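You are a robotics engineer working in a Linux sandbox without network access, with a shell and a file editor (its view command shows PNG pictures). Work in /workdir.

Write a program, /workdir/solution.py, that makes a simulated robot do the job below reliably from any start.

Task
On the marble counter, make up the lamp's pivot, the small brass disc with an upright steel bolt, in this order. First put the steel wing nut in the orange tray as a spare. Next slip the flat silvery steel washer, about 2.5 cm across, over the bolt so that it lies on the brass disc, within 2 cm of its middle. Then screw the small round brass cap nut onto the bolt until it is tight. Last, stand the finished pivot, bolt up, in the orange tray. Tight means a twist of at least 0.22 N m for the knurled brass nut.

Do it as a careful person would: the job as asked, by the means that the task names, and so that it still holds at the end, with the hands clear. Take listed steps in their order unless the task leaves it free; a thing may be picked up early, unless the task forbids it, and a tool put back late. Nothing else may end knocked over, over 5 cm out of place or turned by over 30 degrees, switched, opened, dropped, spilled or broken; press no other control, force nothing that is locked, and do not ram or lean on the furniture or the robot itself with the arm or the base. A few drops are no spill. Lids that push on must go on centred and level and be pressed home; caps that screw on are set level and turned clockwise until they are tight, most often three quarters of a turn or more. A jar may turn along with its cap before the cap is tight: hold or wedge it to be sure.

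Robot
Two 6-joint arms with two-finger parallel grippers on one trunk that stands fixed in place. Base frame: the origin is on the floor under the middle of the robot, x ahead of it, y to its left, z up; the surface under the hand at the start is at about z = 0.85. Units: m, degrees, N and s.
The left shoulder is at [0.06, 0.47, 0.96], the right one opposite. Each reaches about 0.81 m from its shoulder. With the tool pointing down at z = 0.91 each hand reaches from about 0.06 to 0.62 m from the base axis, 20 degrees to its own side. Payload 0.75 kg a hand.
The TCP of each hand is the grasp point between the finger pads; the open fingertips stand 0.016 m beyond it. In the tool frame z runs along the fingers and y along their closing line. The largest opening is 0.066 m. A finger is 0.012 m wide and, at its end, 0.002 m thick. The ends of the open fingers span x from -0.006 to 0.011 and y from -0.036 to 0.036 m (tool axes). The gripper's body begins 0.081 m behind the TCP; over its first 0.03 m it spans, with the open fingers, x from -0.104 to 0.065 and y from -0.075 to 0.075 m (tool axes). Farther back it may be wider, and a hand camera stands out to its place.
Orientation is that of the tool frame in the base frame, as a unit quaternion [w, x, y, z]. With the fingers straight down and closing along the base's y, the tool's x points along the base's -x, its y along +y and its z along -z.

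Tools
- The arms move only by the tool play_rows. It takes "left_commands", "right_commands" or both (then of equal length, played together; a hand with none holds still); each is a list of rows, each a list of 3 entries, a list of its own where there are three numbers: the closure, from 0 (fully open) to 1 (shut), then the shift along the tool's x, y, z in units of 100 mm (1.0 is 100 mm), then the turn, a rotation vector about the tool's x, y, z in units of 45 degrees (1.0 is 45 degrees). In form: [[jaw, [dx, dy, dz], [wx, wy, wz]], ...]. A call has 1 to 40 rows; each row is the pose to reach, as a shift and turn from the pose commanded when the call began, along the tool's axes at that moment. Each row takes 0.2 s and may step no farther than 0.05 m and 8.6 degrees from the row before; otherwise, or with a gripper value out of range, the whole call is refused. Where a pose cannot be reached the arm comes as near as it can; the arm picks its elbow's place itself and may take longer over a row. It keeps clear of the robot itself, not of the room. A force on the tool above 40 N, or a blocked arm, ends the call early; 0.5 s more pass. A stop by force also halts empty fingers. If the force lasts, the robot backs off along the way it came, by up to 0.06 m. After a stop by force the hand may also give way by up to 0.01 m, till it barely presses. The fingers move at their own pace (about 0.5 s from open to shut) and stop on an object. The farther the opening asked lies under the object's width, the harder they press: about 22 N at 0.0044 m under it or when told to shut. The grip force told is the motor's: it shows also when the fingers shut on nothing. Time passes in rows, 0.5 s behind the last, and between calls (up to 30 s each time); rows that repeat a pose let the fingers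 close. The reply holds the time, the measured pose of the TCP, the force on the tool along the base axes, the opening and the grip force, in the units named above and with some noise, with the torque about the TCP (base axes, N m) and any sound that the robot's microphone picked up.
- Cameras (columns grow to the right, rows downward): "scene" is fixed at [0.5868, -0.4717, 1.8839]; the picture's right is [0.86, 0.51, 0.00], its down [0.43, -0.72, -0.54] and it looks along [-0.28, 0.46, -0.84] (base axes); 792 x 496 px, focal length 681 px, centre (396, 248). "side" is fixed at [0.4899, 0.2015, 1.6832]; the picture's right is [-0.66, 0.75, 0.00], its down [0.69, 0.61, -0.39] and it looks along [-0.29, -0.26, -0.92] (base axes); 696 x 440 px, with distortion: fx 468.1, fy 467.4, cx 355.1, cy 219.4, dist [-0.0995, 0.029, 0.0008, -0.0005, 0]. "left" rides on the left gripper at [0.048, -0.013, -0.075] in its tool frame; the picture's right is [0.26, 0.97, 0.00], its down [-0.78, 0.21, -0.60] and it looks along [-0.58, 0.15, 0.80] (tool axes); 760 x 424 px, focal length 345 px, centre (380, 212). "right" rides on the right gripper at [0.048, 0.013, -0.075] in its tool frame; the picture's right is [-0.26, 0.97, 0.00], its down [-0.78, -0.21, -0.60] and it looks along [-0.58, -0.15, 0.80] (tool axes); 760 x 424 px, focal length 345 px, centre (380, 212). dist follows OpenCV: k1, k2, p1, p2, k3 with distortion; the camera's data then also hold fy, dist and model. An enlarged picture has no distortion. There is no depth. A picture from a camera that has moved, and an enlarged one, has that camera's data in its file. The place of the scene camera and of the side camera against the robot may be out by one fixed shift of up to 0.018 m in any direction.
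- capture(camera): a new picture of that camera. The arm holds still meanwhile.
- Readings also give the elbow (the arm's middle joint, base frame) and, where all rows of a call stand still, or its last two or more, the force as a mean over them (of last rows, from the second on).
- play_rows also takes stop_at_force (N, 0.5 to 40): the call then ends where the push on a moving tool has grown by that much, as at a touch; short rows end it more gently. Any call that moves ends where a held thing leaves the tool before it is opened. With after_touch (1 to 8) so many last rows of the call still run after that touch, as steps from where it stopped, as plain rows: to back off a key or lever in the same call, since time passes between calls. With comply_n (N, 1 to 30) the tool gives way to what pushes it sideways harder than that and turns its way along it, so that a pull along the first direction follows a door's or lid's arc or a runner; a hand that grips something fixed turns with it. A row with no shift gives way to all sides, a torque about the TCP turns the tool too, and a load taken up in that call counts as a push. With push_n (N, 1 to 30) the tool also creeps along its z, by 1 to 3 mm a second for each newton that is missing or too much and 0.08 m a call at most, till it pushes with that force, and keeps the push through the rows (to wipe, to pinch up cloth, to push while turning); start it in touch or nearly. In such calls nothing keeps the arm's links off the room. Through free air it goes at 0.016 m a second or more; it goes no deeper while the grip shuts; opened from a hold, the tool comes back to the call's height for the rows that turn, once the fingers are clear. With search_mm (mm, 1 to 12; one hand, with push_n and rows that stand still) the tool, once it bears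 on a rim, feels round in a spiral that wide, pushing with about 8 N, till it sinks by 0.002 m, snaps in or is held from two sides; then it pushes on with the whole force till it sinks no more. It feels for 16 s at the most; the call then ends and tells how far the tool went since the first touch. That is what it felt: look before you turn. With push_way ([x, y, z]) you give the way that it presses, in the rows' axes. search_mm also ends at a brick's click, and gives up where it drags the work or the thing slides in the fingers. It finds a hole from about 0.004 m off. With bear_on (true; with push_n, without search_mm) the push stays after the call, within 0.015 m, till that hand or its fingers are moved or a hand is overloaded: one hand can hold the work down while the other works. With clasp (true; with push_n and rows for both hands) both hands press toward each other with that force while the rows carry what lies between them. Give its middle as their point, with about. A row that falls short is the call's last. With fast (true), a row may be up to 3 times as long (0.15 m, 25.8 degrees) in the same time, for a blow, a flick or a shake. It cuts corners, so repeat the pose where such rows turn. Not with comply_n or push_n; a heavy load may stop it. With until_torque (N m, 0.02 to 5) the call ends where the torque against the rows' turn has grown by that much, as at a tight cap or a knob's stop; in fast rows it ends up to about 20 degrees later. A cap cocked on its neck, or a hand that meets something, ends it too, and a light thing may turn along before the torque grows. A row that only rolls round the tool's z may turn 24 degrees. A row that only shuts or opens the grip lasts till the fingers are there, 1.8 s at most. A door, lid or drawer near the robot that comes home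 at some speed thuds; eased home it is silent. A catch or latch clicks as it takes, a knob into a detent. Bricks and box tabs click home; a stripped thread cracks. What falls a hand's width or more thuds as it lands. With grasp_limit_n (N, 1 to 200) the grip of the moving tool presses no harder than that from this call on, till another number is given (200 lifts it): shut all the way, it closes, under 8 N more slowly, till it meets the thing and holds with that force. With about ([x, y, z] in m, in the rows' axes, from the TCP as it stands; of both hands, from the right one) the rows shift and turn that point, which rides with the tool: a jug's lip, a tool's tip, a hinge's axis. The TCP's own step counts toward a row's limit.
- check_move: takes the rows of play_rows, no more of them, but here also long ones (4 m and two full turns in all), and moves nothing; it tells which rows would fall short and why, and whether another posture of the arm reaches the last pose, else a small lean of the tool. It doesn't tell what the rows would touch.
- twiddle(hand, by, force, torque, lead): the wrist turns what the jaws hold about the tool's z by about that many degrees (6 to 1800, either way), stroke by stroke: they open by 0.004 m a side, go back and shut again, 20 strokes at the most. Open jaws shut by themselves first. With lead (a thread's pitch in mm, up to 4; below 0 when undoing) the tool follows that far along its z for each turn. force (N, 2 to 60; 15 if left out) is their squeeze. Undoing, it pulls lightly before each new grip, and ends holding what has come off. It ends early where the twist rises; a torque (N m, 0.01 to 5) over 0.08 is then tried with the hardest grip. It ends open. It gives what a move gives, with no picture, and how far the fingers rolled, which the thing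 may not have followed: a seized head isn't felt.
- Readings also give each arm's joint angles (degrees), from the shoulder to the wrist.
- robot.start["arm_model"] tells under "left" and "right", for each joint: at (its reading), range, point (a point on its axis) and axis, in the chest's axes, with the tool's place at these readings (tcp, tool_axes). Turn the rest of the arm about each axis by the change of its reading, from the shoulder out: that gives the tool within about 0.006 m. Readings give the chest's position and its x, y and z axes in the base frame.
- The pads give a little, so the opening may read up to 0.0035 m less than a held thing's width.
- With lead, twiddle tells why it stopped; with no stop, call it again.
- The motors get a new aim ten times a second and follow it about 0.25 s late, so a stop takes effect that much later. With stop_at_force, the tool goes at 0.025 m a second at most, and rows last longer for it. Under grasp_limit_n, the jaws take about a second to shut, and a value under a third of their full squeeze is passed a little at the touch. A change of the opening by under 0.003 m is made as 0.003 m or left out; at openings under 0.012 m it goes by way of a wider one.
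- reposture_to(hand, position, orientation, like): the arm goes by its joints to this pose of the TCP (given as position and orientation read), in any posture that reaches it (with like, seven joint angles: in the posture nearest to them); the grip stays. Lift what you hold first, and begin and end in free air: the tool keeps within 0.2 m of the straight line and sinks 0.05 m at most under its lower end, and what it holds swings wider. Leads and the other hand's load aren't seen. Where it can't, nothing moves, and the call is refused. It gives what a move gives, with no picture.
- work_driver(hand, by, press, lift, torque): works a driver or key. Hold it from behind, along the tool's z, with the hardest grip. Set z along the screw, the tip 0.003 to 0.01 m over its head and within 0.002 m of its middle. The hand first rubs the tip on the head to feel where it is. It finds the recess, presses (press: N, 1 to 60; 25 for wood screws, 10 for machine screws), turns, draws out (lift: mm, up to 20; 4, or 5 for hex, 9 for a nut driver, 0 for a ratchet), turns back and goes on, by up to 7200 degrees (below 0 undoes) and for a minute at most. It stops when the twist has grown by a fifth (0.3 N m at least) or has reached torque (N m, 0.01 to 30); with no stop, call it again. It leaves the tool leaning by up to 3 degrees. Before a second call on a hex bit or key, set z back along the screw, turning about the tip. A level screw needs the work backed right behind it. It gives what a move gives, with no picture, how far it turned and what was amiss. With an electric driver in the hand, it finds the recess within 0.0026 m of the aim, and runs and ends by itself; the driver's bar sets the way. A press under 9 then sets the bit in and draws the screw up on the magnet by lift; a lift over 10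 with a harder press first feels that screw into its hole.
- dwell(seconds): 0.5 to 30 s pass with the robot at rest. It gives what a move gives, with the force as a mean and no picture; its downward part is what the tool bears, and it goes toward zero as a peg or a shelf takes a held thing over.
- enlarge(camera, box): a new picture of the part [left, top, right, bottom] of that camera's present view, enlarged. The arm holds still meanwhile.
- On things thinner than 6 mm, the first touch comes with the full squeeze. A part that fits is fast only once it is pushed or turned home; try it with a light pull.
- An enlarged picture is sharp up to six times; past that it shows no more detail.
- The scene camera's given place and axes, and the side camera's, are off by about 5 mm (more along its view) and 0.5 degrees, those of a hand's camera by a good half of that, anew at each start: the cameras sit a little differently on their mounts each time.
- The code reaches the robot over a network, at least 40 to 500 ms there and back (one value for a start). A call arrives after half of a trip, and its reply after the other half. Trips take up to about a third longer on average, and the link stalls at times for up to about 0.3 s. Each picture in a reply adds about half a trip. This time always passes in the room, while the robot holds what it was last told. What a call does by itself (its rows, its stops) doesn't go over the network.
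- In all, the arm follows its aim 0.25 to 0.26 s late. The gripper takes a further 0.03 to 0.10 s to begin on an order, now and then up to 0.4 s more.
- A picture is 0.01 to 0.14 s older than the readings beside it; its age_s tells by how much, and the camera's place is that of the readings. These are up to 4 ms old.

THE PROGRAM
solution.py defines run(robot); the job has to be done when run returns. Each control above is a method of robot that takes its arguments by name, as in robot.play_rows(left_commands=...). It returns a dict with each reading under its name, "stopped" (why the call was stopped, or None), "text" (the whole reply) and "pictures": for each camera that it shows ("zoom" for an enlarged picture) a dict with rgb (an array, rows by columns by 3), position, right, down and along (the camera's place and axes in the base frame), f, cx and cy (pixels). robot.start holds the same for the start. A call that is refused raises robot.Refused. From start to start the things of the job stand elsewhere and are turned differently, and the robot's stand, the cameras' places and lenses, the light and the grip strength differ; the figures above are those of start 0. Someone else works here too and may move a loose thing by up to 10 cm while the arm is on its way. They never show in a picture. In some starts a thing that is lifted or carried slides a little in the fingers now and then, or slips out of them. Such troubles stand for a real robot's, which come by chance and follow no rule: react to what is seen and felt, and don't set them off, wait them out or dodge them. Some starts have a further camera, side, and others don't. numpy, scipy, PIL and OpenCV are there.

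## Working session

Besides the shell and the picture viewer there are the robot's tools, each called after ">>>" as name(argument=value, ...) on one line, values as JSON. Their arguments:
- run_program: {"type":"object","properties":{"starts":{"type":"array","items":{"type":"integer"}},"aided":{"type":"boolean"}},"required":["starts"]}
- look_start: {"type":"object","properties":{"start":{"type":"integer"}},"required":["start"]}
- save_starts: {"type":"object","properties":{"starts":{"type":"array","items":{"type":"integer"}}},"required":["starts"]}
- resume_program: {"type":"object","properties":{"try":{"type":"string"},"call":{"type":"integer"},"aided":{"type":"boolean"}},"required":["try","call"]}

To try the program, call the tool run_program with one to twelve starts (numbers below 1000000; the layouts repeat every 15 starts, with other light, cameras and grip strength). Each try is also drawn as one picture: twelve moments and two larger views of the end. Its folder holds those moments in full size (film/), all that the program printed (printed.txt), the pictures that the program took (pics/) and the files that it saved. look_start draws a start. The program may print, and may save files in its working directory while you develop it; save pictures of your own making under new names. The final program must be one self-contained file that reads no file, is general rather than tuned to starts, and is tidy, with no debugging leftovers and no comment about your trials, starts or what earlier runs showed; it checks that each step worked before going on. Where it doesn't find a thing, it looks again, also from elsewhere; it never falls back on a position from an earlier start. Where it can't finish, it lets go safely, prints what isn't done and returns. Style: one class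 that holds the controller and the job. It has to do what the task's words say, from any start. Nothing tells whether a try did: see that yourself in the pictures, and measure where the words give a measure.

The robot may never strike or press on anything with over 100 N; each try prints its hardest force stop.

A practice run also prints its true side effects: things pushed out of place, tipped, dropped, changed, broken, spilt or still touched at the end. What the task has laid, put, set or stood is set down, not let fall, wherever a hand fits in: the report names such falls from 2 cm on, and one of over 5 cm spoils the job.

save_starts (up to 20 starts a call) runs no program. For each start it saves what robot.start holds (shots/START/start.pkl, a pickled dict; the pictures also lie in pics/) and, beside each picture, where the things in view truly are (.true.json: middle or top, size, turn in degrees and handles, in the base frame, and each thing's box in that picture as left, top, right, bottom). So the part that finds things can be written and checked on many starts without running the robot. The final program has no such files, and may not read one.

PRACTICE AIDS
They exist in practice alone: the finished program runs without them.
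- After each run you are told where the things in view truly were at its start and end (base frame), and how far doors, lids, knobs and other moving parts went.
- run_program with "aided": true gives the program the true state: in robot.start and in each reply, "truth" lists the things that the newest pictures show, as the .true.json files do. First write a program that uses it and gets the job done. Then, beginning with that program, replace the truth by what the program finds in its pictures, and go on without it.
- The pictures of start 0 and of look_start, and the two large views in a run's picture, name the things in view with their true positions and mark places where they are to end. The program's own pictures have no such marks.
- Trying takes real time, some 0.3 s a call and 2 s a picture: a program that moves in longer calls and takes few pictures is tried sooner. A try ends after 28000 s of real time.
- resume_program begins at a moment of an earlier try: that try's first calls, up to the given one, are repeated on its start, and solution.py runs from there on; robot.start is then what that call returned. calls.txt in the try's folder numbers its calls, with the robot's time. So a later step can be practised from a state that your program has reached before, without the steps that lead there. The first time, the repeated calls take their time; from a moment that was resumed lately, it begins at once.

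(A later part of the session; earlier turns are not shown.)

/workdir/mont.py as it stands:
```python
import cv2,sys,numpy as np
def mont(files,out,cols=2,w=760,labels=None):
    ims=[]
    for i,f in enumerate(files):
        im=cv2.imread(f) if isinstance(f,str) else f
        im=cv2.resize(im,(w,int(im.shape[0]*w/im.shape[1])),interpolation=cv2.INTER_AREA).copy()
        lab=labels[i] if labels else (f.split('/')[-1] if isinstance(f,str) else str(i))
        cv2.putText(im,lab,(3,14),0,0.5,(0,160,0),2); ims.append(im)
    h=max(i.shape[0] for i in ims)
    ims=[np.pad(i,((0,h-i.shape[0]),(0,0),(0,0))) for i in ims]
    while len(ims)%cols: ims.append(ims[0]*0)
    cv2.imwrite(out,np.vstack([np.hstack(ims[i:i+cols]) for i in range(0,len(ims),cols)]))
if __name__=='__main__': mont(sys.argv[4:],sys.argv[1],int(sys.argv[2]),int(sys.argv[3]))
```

View /workdir/v/a.jpg

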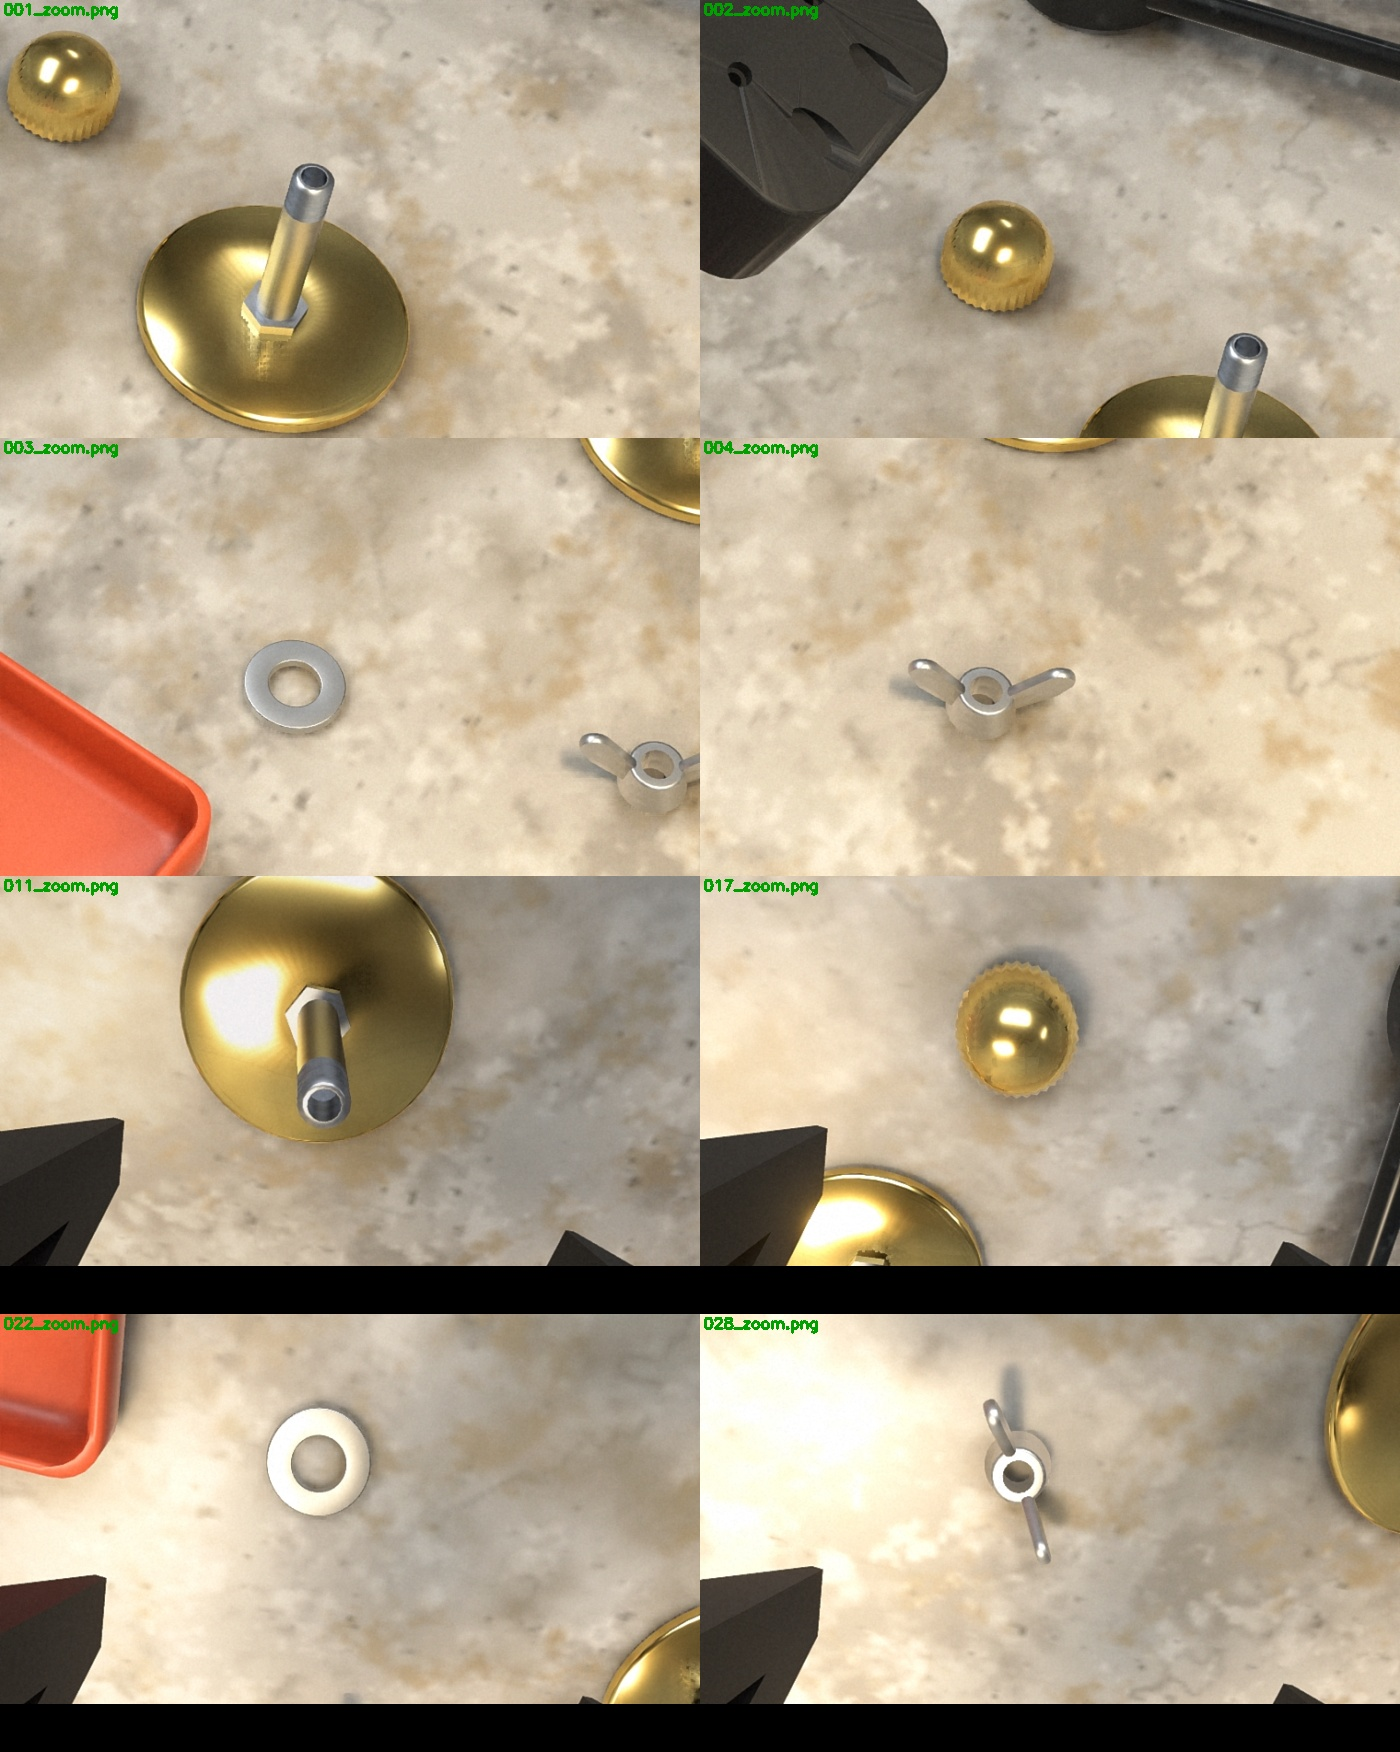

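View /workdir/v/b.jpg

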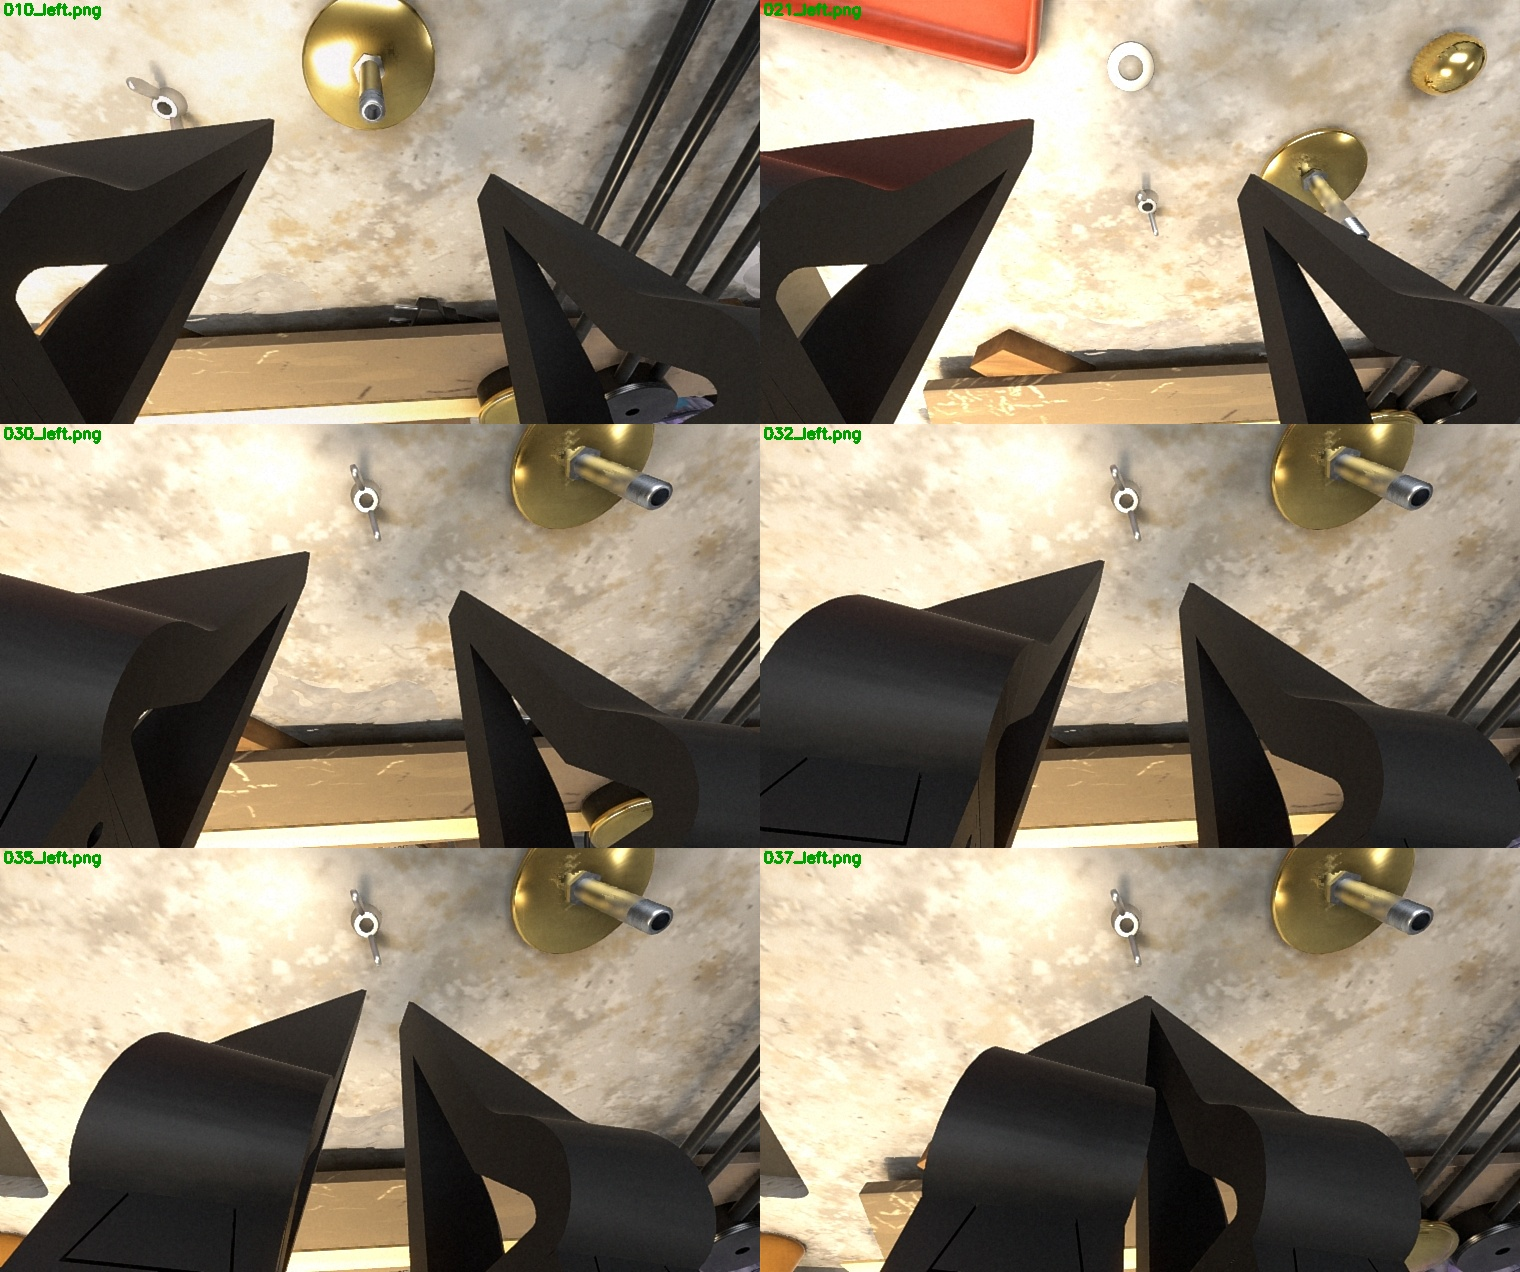

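```bash
cd /workdir; cat > base_exp.py <<'E'
import numpy as np, pickle, time
from scipy.spatial.transform import Rotation as Rot
LOG=[]
def q2R(q): return Rot.from_quat([q[1],q[2],q[3],q[0]]).as_matrix()
def mk(R,p):
    T=np.eye(4); T[:3,:3]=R; T[:3,3]=p; return T
def down(yaw,pitch=0): return Rot.from_euler('z',yaw,degrees=True).as_matrix()@Rot.from_euler('y',-pitch,degrees=True).as_matrix()@np.diag([-1.,1,-1])
IDX=[0,1,3,4,5,6]
class Kin:
    def __init__(s,start,h):
        m=start['arm_model'][h]; c=np.array([0,0,0.96])
        s.at=np.radians(np.array(m['at'])[IDX]); s.pt=np.array(m['point'])[IDX]+c; a=np.array(m['axis'])[IDX]; s.ax=a/np.linalg.norm(a,axis=1)[:,None]
        s.T0=mk(Rot.from_matrix(np.array(m['tool_axes']).T).as_matrix(),np.array(m['tcp'])+c)
    def fk(s,q,jac=False):
        T=np.eye(4); A=[];P=[]
        for i in range(6):
            A.append(T[:3,:3]@s.ax[i]); P.append(T[:3,:3]@s.pt[i]+T[:3,3])
            R=Rot.from_rotvec(s.ax[i]*(q[i]-s.at[i])).as_matrix(); T=T@mk(R,s.pt[i]-R@s.pt[i])
        T=T@s.T0
        if not jac: return T
        A=np.array(A);P=np.array(P)
        return T,np.vstack([np.cross(A,T[:3,3]-P).T,A.T])
    def ik(s,G,q):
        q=q.copy()
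        for _ in range(30):
            T,J=s.fk(q,True); e=np.r_[G[:3,3]-T[:3,3],Rot.from_matrix(G[:3,:3]@T[:3,:3].T).as_rotvec()]
            if abs(e).max()<1e-7: break
            d=np.linalg.solve(J.T@J+1e-6*np.eye(6),J.T@e); q+=d*min(1,0.3/abs(d).max())
        return q
class C:
    def __init__(s,r):
        s.r=r; s.last=r.start; s.jaw={'left':0,'right':0}; s.kin={h:Kin(r.start,h) for h in s.jaw}
        s.cmd={h:s.pose(h) for h in s.jaw}; LOG.append(('start',{},r.start,dict(s.cmd)))
    def call(s,name,**k):
        o=getattr(s.r,name)(**k); LOG.append((name,k,o,dict(s.cmd)))
        if 'left_position' in o: s.last=o
        return o
    def pose(s,h): return mk(q2R(s.last[h+'_orientation']),s.last[h+'_position'])
    def q(s,h): return np.radians(np.array(s.last[h+'_joint angles'])[IDX])
    def go(s,h,G,hold=0,**k):
        D=np.linalg.inv(s.cmd[h])@G; d=D[:3,3]; w=Rot.from_matrix(D[:3,:3]).as_rotvec(degrees=True)
        n=int(max(np.linalg.norm(d)/0.03,np.linalg.norm(w)/8))+1
        rows=[[s.jaw[h],list(d*10*i/n),list(w/45*i/n)] for i in list(range(1,n+1))+[n]*hold]
        s.cmd[h]=G
        o=s.call('play_rows',**{h+'_commands':rows},**k)
        if o['stopped']: print('STOP',o['text'])
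        return o
def proj(pic,P):
    d=np.array(P)-pic['position']; z=d@pic['along']
    return np.array([pic['cx']+pic['f']*(d@pic['right'])/z,pic['cy']+pic['f']*(d@pic['down'])/z])
E
cp base_exp.py solution.py; cat >> solution.py <<'E'
def run(robot):
    c=C(robot); rng=np.random.default_rng(0)
    c.go('right',mk(down(0),[0.3,-0.25,1.1]))
    for h,P in (('left',[0.36,0.15,0.97]),('right',[0.36,-0.05,0.97])):
        c.go(h,mk(down(0),P)); K=c.kin[h]; q0=K.ik(c.cmd[h],c.q(h))
        sg=np.array([1,1,-1,1,1,1])
        for a in list(np.arange(0,1.6,0.25))+list(np.arange(1.5,-1.6,-0.25))+list(np.arange(-1.5,0.1,0.25)):
            c.go(h,K.fk(q0+np.radians(a)*sg))
            if h=='left': c.call('capture',camera=h)
        for i in range(3): c.call('dwell',seconds=2)
        for i in range(25):
            c.go(h,K.fk(q0+np.radians(rng.uniform(-1.5,1.5,6))),hold=2*(i%2))
        c.go(h,mk(down(0),[0.3,0.3 if h=='left' else -0.25,1.1]))
    for h,P in (('left',[0.3,0.2,1.1]),('left',[0.24,0.12,1.1]),('left',[0.3,0.03,1.1]),('left',[0.3,0.3,1.1]),('right',[0.24,-0.03,1.1]),('right',[0.3,-0.1,1.1])):
        c.go(h,mk(down(0,-10),P),hold=2)
        c.call('capture',camera=h)
        c.call('enlarge',camera=h,box=[190,0,570,212])
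        c.call('enlarge',camera=h,box=[190,160,570,372])
    pickle.dump(LOG,open('log.pkl','wb'))
E
```

```text
(no output)
```

>>> run_program(starts=[3,9], aided=true)

```text
start 3: the program ran to its end; ended at 159 s after 166 calls; force stops 0; side effects: none; picture: runs/003_start3/film.png
truly, at the start (base frame, m): wing nut middle [0.447, 0.071, 0.86], turned -148.0 degrees; orange sponge dish middle [0.332, -0.063, 0.861], turned 88.0 degrees; washer middle [0.367, 0.043, 0.851], turned -88.0 degrees; brass pivot disc middle [0.408, 0.17, 0.88], turned -119.0 degrees; orange sponge dish top [0.332, -0.063, 0.853], turned 88.0 degrees; knurled brass nut middle [0.33, 0.2, 0.859], turned -90.0 degrees; plywood offcut middle [0.303, -0.302, 0.856], turned -90.0 degrees; lamp arm middle [0.483, 0.338, 0.882], turned -172.0 degrees; lamp arm middle [0.473, 0.418, 0.882], turned -166.0 degrees; crumpled clear wrapper middle [0.6, 0.083, 0.854]; two-pin lamp plug middle [0.599, 0.257, 0.857], turned -90.0 degrees; wood block middle [0.666, 0.013, 0.861], turned -90.0 degrees; brass hub cover middle [0.652, 0.362, 0.913], turned -172.0 degrees
truly, at the end (base frame, m): wing nut middle [0.447, 0.071, 0.86], turned -148.0 degrees; orange sponge dish middle [0.332, -0.063, 0.861], turned 88.0 degrees; washer middle [0.367, 0.043, 0.851], turned -88.0 degrees; brass pivot disc middle [0.408, 0.17, 0.88], turned -119.0 degrees; orange sponge dish top [0.332, -0.063, 0.853], turned 88.0 degrees; knurled brass nut middle [0.33, 0.2, 0.859], turned -90.0 degrees; lamp arm middle [0.483, 0.338, 0.882], turned -172.0 degrees; lamp arm middle [0.473, 0.418, 0.882], turned -166.0 degrees; plywood offcut middle [0.303, -0.302, 0.856], turned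 -90.0 degrees; white carrier bag middle [0.435, 0.599, 0.877]; two-pin lamp plug middle [0.599, 0.257, 0.857], turned -90.0 degrees; brass hub cover middle [0.652, 0.362, 0.913], turned -172.0 degrees; crumpled clear wrapper middle [0.6, 0.083, 0.854]; short batten middle [0.595, 0.535, 0.861], turned -75.0 degrees; wood block middle [0.666, 0.013, 0.861], turned -90.0 degrees; long brown board middle [0.681, 0.25, 0.877], turned -75.0 degrees

start 9: the program ran to its end; ended at 165 s after 166 calls; force stops 1, the hardest at 40 N; side effects: none; picture: runs/003_start9/film.png
truly, at the start (base frame, m): wing nut middle [0.275, -0.109, 0.86], turned 11.0 degrees; orange sponge dish middle [0.418, -0.081, 0.861], turned 96.0 degrees; washer middle [0.387, 0.215, 0.851], turned -64.0 degrees; brass pivot disc middle [0.355, 0.101, 0.88], turned -11.0 degrees; orange sponge dish top [0.418, -0.081, 0.853], turned 96.0 degrees; knurled brass nut middle [0.33, 0.2, 0.859], turned -90.0 degrees; lamp arm middle [0.483, 0.338, 0.882], turned -172.0 degrees; lamp arm middle [0.473, 0.418, 0.882], turned -166.0 degrees; plywood offcut middle [0.303, -0.302, 0.856], turned -90.0 degrees; two-pin lamp plug middle [0.599, 0.257, 0.857], turned -90.0 degrees; brass hub cover middle [0.652, 0.362, 0.913], turned -172.0 degrees; crumpled clear wrapper middle [0.6, 0.083, 0.854]; long brown board middle [0.681, 0.25, 0.877], turned -75.0 degrees; white carrier bag middle [0.435, 0.599, 0.877]; wood block middle [0.666, 0.013, 0.861], turned -90.0 degrees
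truly, at the end (base frame, m): wing nut middle [0.275, -0.109, 0.86], turned 11.0 degrees; orange sponge dish middle [0.418, -0.081, 0.861], turned 96.0 degrees; washer middle [0.387, 0.215, 0.851], turned -64.0 degrees; brass pivot disc middle [0.355, 0.101, 0.88], turned -11.0 degrees; orange sponge dish top [0.418, -0.081, 0.853], turned 96.0 degrees; knurled brass nut middle [0.33, 0.2, 0.859], turned -90.0 degrees; lamp arm middle [0.483, 0.338, 0.882], turned -172.0 degrees; lamp arm middle [0.473, 0.418, 0.882], turned -166.0 degrees; plywood offcut middle [0.303, -0.302, 0.856], turned -90.0 degrees; two-pin lamp plug middle [0.599, 0.257, 0.857], turned -90.0 degrees; white carrier bag middle [0.435, 0.599, 0.877]; brass hub cover middle [0.652, 0.362, 0.913], turned -172.0 degrees; crumpled clear wrapper middle [0.6, 0.083, 0.854]; short batten middle [0.595, 0.535, 0.861], turned -75.0 degrees; wood block middle [0.666, 0.013, 0.861], turned -90.0 degrees; long brown board middle [0.681, 0.25, 0.877], turned -75.0 degrees
STOP clock: 153.2
left_position: [0.2981, 0.0266, 1.0972]
left_orientation: [-0.063, -0.006, 0.997, -0.039]
left_wrist_force: [1.4, -3.4, -6.2]
left_wrist_torque: [-2.15, -0.97, 0.31]
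left_width: 0.0661
left_grip_force: 0.0
left_joint angles: [58.4, 39.9, 0.0, 21.7, 9.7, 117.9, 63.6]
left_elbow: [0.1851, 0.267, 1.152]
left hand out of reach, approached as far as the arm can: row 4 (row 4: joint 5 at its end (1 is at the shoulder); short by 0.017 m and 0.0 degrees)
right_position: [0.3, -0.2485, 1.0961]
right_orientation: [-0.005, 0.0, 1.0, 0.002]
right_wrist_force: [0.2, -0.2, 1.0]
right_wrist_torque: [-0.06, 0.15, 0.02]
right_width: 0.0661
right_grip_force: 0.1
right_joint angles: [42.4, -5.7, 0.0, 89.7, 0.6, 96.3, 42.3]
right_elbow: [0.0818, -0.45, 1.2641]
left joints allow a turn about the tool's z of: [230.0, -110.0]
chest position: [-0.0, -0.0001, 0.9601]
chest axes: [[1.0, 0.0, 0.0], [0.0, 1.0, 0.0], [0.0, 0.0, 1.0]]
stops so far: 1, the hardest at 40 N
stopped in row 5 (left hand): the force on the tool passed its limit at 40 N (the readings are from after the stop); the commanded pose is now the measured one
```

```bash
cd /workdir; cat > an1.py <<'E'
from base_exp import *
import sys
np.set_printoptions(precision=2,suppress=True,linewidth=200)
L=pickle.load(open(sys.argv[1]+'/log.pkl','rb')); h=sys.argv[2]
K=Kin(L[0][2],h)
X=[];Y=[]
n=0
for name,k,o,cmd in L:
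    if (name=='play_rows' and h+'_commands' in k) or name=='dwell':
        qj=np.radians(np.array(o[h+'_joint angles'])[IDX])
        T=mk(q2R(o[h+'_orientation']),o[h+'_position']); q=K.ik(T,qj); qc=K.ik(cmd[h],qj)
        _,J=K.fk(q,True); tau=J.T@np.r_[o[h+'_wrist_force'],o[h+'_wrist_torque']]
        n+=1
        if n<int(sys.argv[3]): print(name[:2],np.degrees(qc),np.degrees(qc-q),tau)
        if 1<n<55: X.append(np.degrees(qc-q));Y.append(tau)
X=np.array(X);Y=np.array(Y)
for j in range(6):
    p=np.polyfit(X[:,j],Y[:,j],1); print(j,p,np.std(Y[:,j]-np.polyval(p,X[:,j])).round(3),X[:,j].min().round(2),X[:,j].max().round(2))
E
python3 an1.py runs/003_start3 left 42; python3 an1.py runs/003_start3 right 0; python3 an1.py runs/003_start9 left 0;python3 an1.py runs/003_start9 right 0
```

```text
pl [46.84 17.01 84.48  0.03 78.55 46.79] [ 0.06  0.13  0.39 -0.01 -0.84  0.18] [0.73 0.55 3.37 0.26 2.58 0.01]
pl [46.84 17.01 84.48  0.03 78.55 46.79] [ 0.09 -0.03  0.48 -0.01 -0.77  0.2 ] [ 0.2   0.21  3.08 -0.02  2.5   0.01]
pl [47.09 17.26 84.23  0.28 78.8  47.04] [ 0.28  0.27  0.15  0.25 -0.17  0.39] [-0.48 -0.98  1.03 -0.34  1.58 -0.06]
pl [47.34 17.51 83.98  0.53 79.05 47.29] [ 0.29  0.43 -0.07  0.08  0.07  0.48] [ 0.01  0.06  2.85 -0.19  1.79 -0.1 ]
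pl [47.59 17.76 83.73  0.78 79.3  47.54] [ 0.15  0.44 -0.3   0.33  0.37  0.35] [-0.5   1.08  4.27 -0.37  2.46 -0.06]
pl [47.84 18.01 83.48  1.03 79.55 47.79] [ 0.29  0.63 -0.46  0.15  0.38  0.11] [-0.13  1.18  4.11 -0.24  2.17 -0.05]
pl [48.09 18.26 83.23  1.28 79.8  48.04] [ 0.31  0.31  0.02  0.03 -0.32  0.07] [-0.24  1.6   5.09 -0.28  2.73 -0.02]
pl [48.34 18.51 82.98  1.53 80.05 48.29] [ 0.21  0.49 -0.15  0.27 -0.06  0.09] [-0.35  0.33  3.27 -0.35  2.34 -0.07]
pl [48.34 18.51 82.98  1.53 80.05 48.29] [ 0.14  0.44 -0.08  0.27 -0.09  0.02] [-0.59  0.41  3.84 -0.4   2.54 -0.01]
pl [48.09 18.26 83.23  1.28 79.8  48.04] [-0.09  0.12  0.27  0.02 -0.37 -0.22] [-0.25 -0.82 -0.22 -0.17  0.6   0.03]
pl [47.84 18.01 83.48  1.03 79.55 47.79] [-0.23 -0.11  0.46  0.1  -0.6  -0.41] [-0.05 -1.09 -1.37  0.14 -0.2   0.03]
pl [47.59 17.76 83.73  0.78 79.3  47.54] [-0.28 -0.34  0.31  0.04 -0.16 -0.49] [ 0.24 -1.77 -3.8   0.23 -1.68  0.  ]
pl [47.34 17.51 83.98  0.53 79.05 47.29] [-0.22 -0.55  0.44 -0.21 -0.33 -0.43] [-0.15 -1.31 -3.11  0.11 -1.49  0.05]
pl [47.09 17.26 84.23  0.28 78.8  47.04] [-0.1  -0.83  0.54 -0.37 -0.49 -0.32] [ 0.11 -1.4  -3.47  0.23 -1.68  0.04]
pl [46.84 17.01 84.48  0.03 78.55 46.79] [ 0.01 -1.04  0.28 -0.52 -0.2   0.34] [ 0.19 -0.71 -4.3   0.25 -2.53  0.07]
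pl [46.59 16.76 84.73 -0.22 78.3  46.54] [-0.22 -1.24  0.33 -0.11 -0.31 -0.02] [ 0.52 -0.89 -4.86  0.36 -2.88  0.06]
pl [46.34 16.51 84.98 -0.47 78.05 46.29] [-0.08 -1.52  0.19 -0.27 -0.07  0.1 ] [ 0.05 -0.32 -5.05  0.2  -3.31  0.07]
pl [46.09 16.26 85.23 -0.72 77.8  46.04] [-0.12 -1.79  0.52 -0.11 -0.47 -0.03] [ 0.83 -0.12 -4.2   0.48 -2.79  0.01]
pl [45.84 16.01 85.48 -0.97 77.55 45.79] [-0.12 -1.95  0.64 -0.27 -0.59 -0.04] [ 0.41  0.33 -3.65  0.3  -2.62  0.03]
pl [45.59 15.76 85.73 -1.22 77.3  45.54] [-0.12 -1.62  0.36 -0.17 -0.24 -0.13] [ 0.3  -0.04 -4.58  0.24 -3.07  0.03]
pl [45.34 15.51 85.98 -1.47 77.05 45.29] [-0.06 -1.82  0.63 -0.42 -0.56 -0.06] [ 0.54  0.04 -4.63  0.37 -3.26  0.05]
pl [45.34 15.51 85.98 -1.47 77.05 45.29] [-0.08 -1.74  0.52 -0.34 -0.45 -0.22] [ 0.42  0.01 -4.38  0.25 -3.07  0.02]
pl [45.59 15.76 85.73 -1.22 77.3  45.54] [ 0.15 -1.44  0.22 -0.09 -0.2   0.01] [-0.36 -0.35 -4.91 -0.08 -3.23  0.02]
pl [45.84 16.01 85.48 -0.97 77.55 45.79] [ 0.27 -1.26  0.14 -0.01 -0.21  0.17] [-0.26  1.88  0.65 -0.28 -0.76 -0.07]
pl [46.09 16.26 85.23 -0.72 77.8  46.04] [ 0.04 -0.92 -0.23  0.24  0.22  0.06] [-0.21  1.81  1.22 -0.2  -0.18 -0.07]
pl [46.34 16.51 84.98 -0.47 78.05 46.29] [ 0.25 -0.67 -0.4  -0.09  0.16  0.16] [-0.14  2.57  3.68 -0.14  1.15 -0.02]
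pl [46.59 16.76 84.73 -0.22 78.3  46.54] [ 0.14 -0.44 -0.34  0.07  0.2   0.19] [-0.22  2.6   4.04 -0.15  1.4  -0.03]
pl [46.84 17.01 84.48  0.03 78.55 46.79] [ 0.01 -0.14 -0.66  0.32  0.46  0.17] [-0.41  1.79  2.8  -0.29  0.99 -0.03]
dw [46.84 17.01 84.48  0.03 78.55 46.79] [-0.   -0.1  -0.6   0.33  0.52  0.16] [-0.35  1.32  2.76 -0.27  1.18 -0.05]
dw [46.84 17.01 84.48  0.03 78.55 46.79] [-0.02 -0.13 -0.45  0.33  0.41  0.14] [-0.66  0.79  1.82 -0.38  0.8  -0.02]
dw [46.84 17.01 84.48  0.03 78.55 46.79] [-0.07 -0.13 -0.42  0.33  0.37  0.09] [-0.37  0.4   1.16 -0.31  0.52 -0.08]
pl [47.25 16.32 83.1  -1.42 79.49 48.03] [ 0.26 -0.85 -0.7  -0.3   0.37  0.07] [-0.04  2.33  2.96  0.11  0.81 -0.01]
pl [47.16 17.69 84.61  1.34 79.49 45.3 ] [-0.01  0.45  0.39  0.13  0.14 -0.22] [ 0.22 -2.25 -2.14 -0.01 -0.69 -0.01]
pl [47.91 15.61 85.17 -0.94 79.63 46.91] [ 0.23 -1.56  0.15 -0.3   0.06  0.06] [-0.28 -0.48 -5.54 -0.09 -3.66 -0.03]
pl [46.24 16.77 83.07 -1.1  79.06 47.23] [ 0.   -0.21 -0.52 -0.13 -0.27  0.29] [ 0.29  1.96  3.96  0.05  2.09 -0.01]
pl [47.18 16.66 85.97  1.47 79.1  47.24] [ 0.28 -0.38  0.65  0.14 -0.23  0.07] [-0.42 -1.39 -3.18 -0.26 -1.54 -0.07]
pl [47.4  16.67 83.39  0.7  78.62 46.22] [ 0.21 -0.38 -0.25 -0.32 -0.53 -0.17] [-0.29  2.13  4.2   0.02  2.38  0.04]
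pl [46.8  18.17 85.78 -0.39 78.76 46.26] [-0.19  0.32  1.07 -0.31 -0.33 -0.13] [ 0.16 -2.29 -2.14  0.25 -0.53  0.08]
pl [47.12 16.52 84.16  1.2  77.73 47.16] [ 0.18 -1.32 -0.03  0.   -0.56  0.28] [-0.12  2.74  2.5  -0.21  0.72 -0.05]
pl [45.59 18.   85.34 -0.75 79.67 45.47] [-0.05  0.19  0.65 -0.39  0.13  0.02] [ 0.42 -1.8  -2.2   0.36 -1.05  0.06]
pl [46.35 15.96 84.33  0.92 77.74 45.45] [ 0.26 -1.68 -0.24  0.14 -0.64  0.14] [-0.48  3.51  2.04 -0.35  0.09  0.01]
0 [-1.   -0.01] 0.301 -0.4 0.31
1 [-0.54 -0.03] 1.485 -1.95 0.79
2 [-5.31 -0.24] 2.481 -0.83 1.07
3 [-0.76 -0.05] 0.162 -0.52 0.33
4 [ 1.32 -0.22] 1.931 -0.77 0.61
5 [-0.11 -0.  ] 0.038 -0.49 0.48
0 [-0.5   0.01] 0.357 -0.3 0.56
1 [0.69 0.86] 2.298 -1.99 1.05
2 [-7.35  0.09] 3.385 -1.14 0.83
3 [-0.47 -0.07] 0.168 -0.6 0.34
4 [ 2.58 -0.06] 3.313 -0.7 0.75
5 [-0.09  0.01] 0.03 -0.3 0.51
0 [-1.25 -0.15] 0.266 -0.36 0.22
1 [-0.17  0.27] 1.334 -1.85 0.89
2 [-7.25  0.17] 1.979 -0.63 0.73
3 [-0.63  0.06] 0.164 -0.35 0.58
4 [ 2.24 -0.23] 2.077 -0.49 0.53
5 [-0.09 -0.01] 0.043 -0.51 0.28
0 [-1.28  0.11] 0.292 -0.27 0.44
1 [0.34 0.64] 1.712 -1.86 1.12
2 [-5.74 -0.78] 3.095 -1.13 0.57
3 [-0.49 -0.08] 0.167 -0.6 0.24
4 [ 2.19 -0.15] 2.737 -0.53 0.72
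5 [-0.08  0.  ] 0.029 -0.41 0.58
```

```bash
cd /workdir; cat > an2.py <<'E'
from base_exp import *
import sys
np.set_printoptions(precision=2,suppress=True,linewidth=200)
L=pickle.load(open(sys.argv[1]+'/log.pkl','rb')); h=sys.argv[2]
K=Kin(L[0][2],h)
n=0
for name,k,o,cmd in L:
    if (name=='play_rows' and h+'_commands' in k) or (name=='dwell' and n>3):
        qj=np.radians(np.array(o[h+'_joint angles'])[IDX])
        T=mk(q2R(o[h+'_orientation']),o[h+'_position']); q=K.ik(T,qj); qc=K.ik(cmd[h],qj)
        n+=1
        if 2<n<int(sys.argv[3]): print(name[:2],np.degrees(qc[1]).round(2),np.degrees(qj).round(1),np.degrees(q-qj).round(1),((T-cmd[h])[:3,3]*1000).round(1),o[h+'_wrist_force'],o[h+'_wrist_torque'])
E
python3 an2.py runs/003_start9 left 33
```

```text
pl 17.26 [47.1 16.7 84.7 -0.2 78.8 47.2] [-0.   0.1 -0.1  0.   0.1 -0. ] [-0.3  2.8  1.8] [-7.2, 8.8, -1.0] [0.23, 0.23, 0.0]
pl 17.51 [47.1 16.8 84.6  0.3 78.8 47.2] [ 0.  -0.  -0.   0.1  0.   0. ] [0.3 3.  2.4] [-9.4, 11.8, -2.8] [0.08, -0.04, -0.05]
pl 17.76 [47.6 17.1 84.2  0.3 79.1 47.6] [ 0.  0. -0.  0.  0.  0.] [0.  2.2 2.6] [-11.0, 13.8, -4.5] [-0.2, -0.25, -0.06]
pl 18.01 [47.7 17.5 83.8  0.8 79.3 47.7] [ 0.   0.1 -0.   0.   0.1 -0.1] [0.7 1.8 1.9] [-11.5, 13.4, -4.9] [-0.2, -0.33, -0.07]
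pl 18.26 [48.1 17.6 83.7  0.8 79.4 48. ] [-0. -0. -0.  0.  0. -0.] [0.7 1.9 2.6] [-8.3, 10.4, -1.9] [-0.05, -0.19, -0.05]
pl 18.51 [48.2 17.8 83.6  1.2 79.6 48.1] [ 0.1  0.  -0.1 -0.1  0.   0.1] [0.9 2.3 2.4] [-9.5, 10.3, -2.2] [-0.04, -0.16, -0.07]
pl 18.51 [48.3 17.8 83.5  1.2 79.6 48.2] [-0.  -0.   0.1 -0.  -0.1  0. ] [0.7 1.9 2.5] [-8.3, 9.8, -2.0] [-0.1, -0.2, -0.01]
pl 18.26 [48.3 17.8 83.5  1.2 79.7 48.1] [-0.   0.1 -0.1 -0.   0.   0. ] [-1.2 -0.1  1.9] [-9.3, 9.9, -3.9] [-0.18, -0.32, 0.01]
pl 18.01 [48.1 17.8 83.4  0.9 79.7 48.1] [-0.   0.   0.1  0.  -0.1  0. ] [-1.3 -0.7  1.2] [-3.7, 2.4, 0.9] [0.11, 0.25, 0.04]
pl 17.76 [47.7 17.8 83.4  0.9 79.7 47.7] [ 0.1  0.1  0.   0.  -0.   0.1] [-1.2 -1.1  0.7] [-6.0, 6.4, -2.4] [-0.12, 0.03, 0.02]
pl 17.51 [47.5 17.9 83.4  0.7 79.2 47.5] [ 0.  -0.1  0.   0.   0.  -0. ] [-0.3 -2.9  0.3] [2.3, -4.6, 3.8] [0.16, 0.29, 0.08]
pl 17.26 [47.3 17.8 83.8  0.5 78.8 47.2] [-0.   0.1 -0.1  0.1  0.1  0. ] [-0.4 -3.1 -2.2] [5.7, -8.0, 4.0] [0.11, 0.28, 0.06]
pl 17.01 [46.9 17.8 83.8  0.3 78.8 46.9] [ 0.1 -0.   0.1  0.  -0.1  0.1] [-0.1 -2.7 -3. ] [6.1, -7.3, 1.3] [0.03, 0.19, 0.06]
pl 16.76 [46.7 17.8 84.2 -0.3 78.4 46.7] [ 0.  -0.1  0.1  0.  -0.   0. ] [ 0.9 -1.9 -5.2] [10.7, -12.1, 2.2] [0.15, 0.33, 0.01]
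pl 16.51 [46.6 17.8 84.4 -0.5 78.3 46.7] [-0.  -0.1  0.1  0.1 -0.1  0. ] [ 0.1 -2.7 -6.9] [9.4, -11.0, 1.5] [0.18, 0.29, 0.02]
pl 16.26 [46.2 17.7 84.4 -0.5 78.3 46.4] [ 0.  -0.   0.1  0.1 -0.1  0. ] [ 0.  -3.  -7.2] [8.5, -9.4, 0.6] [0.03, 0.15, 0.02]
pl 16.01 [46.1 17.7 84.9 -1.  77.7 45.8] [-0.   0.1 -0.1  0.   0.1 -0. ] [  0.4  -3.  -10. ] [13.4, -14.8, 1.5] [0.17, 0.32, 0.06]
pl 15.76 [45.8 17.5 85.2 -1.  77.6 45.5] [-0.   0.1 -0.   0.   0.  -0. ] [ -0.4  -2.6 -11. ] [12.8, -14.7, 2.1] [0.15, 0.33, 0.07]
pl 15.51 [45.7 17.4 85.3 -1.5 77.6 45.5] [-0.  -0.   0.   0.  -0.1 -0. ] [ -0.7  -3.  -10.7] [12.8, -13.1, 0.9] [0.14, 0.29, 0.09]
pl 15.51 [45.7 17.3 85.3 -1.5 77.6 45.5] [-0.   0.   0.   0.  -0.1 -0. ] [ -0.7  -2.8 -10.7] [12.0, -13.3, 1.0] [0.11, 0.27, 0.05]
pl 15.76 [45.7 17.3 85.3 -1.5 77.5 45.5] [-0.  -0.   0.1 -0.  -0.   0. ] [  1.1  -0.6 -10. ] [9.1, -7.2, -0.4] [0.16, 0.32, 0.0]
pl 16.01 [45.8 17.3 85.3 -1.2 77.5 45.5] [-0.   0.  -0.1 -0.   0.1  0. ] [ 2.   0.2 -8.9] [10.2, -9.2, 0.3] [0.32, 0.14, -0.05]
pl 16.26 [46.1 17.3 85.4 -1.1 77.5 46.3] [-0.1 -0.1 -0.   0.1  0.  -0.1] [ 1.3  0.8 -8.3] [0.6, -1.1, -3.8] [-0.17, -0.31, -0.04]
pl 16.51 [46.4 17.2 85.3 -1.1 77.5 46.6] [-0.   0.1 -0.   0.1  0.1 -0. ] [ 1.3  0.9 -7.3] [-0.3, 1.4, -4.4] [-0.08, -0.22, -0.09]
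pl 16.76 [46.4 17.2 85.1 -0.3 78.1 46.6] [ 0.   0.   0.1  0.  -0.1  0.1] [ 0.4  1.6 -5.7] [-4.7, 5.1, -4.7] [-0.01, -0.15, 0.0]
pl 17.01 [46.8 17.2 84.9 -0.3 78.3 46.9] [-0.  0. -0.  0. -0.  0.] [ 0.6  1.7 -3.6] [-7.6, 8.5, -5.3] [-0.15, -0.31, -0.03]
dw 17.01 [46.8 17.2 84.7 -0.3 78.3 46.9] [ 0.1 -0.   0.  -0.1  0.1  0.2] [ 0.3  1.  -2.8] [-4.2, 7.6, -4.4] [-0.13, -0.28, -0.04]
dw 17.01 [46.8 17.2 84.6 -0.3 78.4 46.9] [ 0.1 -0.   0.1  0.  -0.   0.1] [ 0.4  0.6 -2.3] [-4.5, 6.3, -3.3] [-0.1, -0.25, -0.1]
dw 17.01 [46.9 17.2 84.5 -0.3 78.4 46.9] [-0.   0.1 -0.1  0.   0.1  0.1] [ 0.9  0.2 -2. ] [-2.8, 3.1, -2.3] [-0.09, -0.19, -0.03]
pl 16.32 [47.2 17.2 83.2 -1.3 79.5 48. ] [ 0.  0.  0.  0. -0. -0.] [-0.2  0.  -7.8] [-4.5, 6.1, -5.2] [-0.33, -0.14, -0.02]
```

```bash
cd /workdir; P=runs/003_start9/pics; python3 mont.py v/a.jpg 3 560 $(ls $P/*.png | tail -18)
```

```text
(no output)
```

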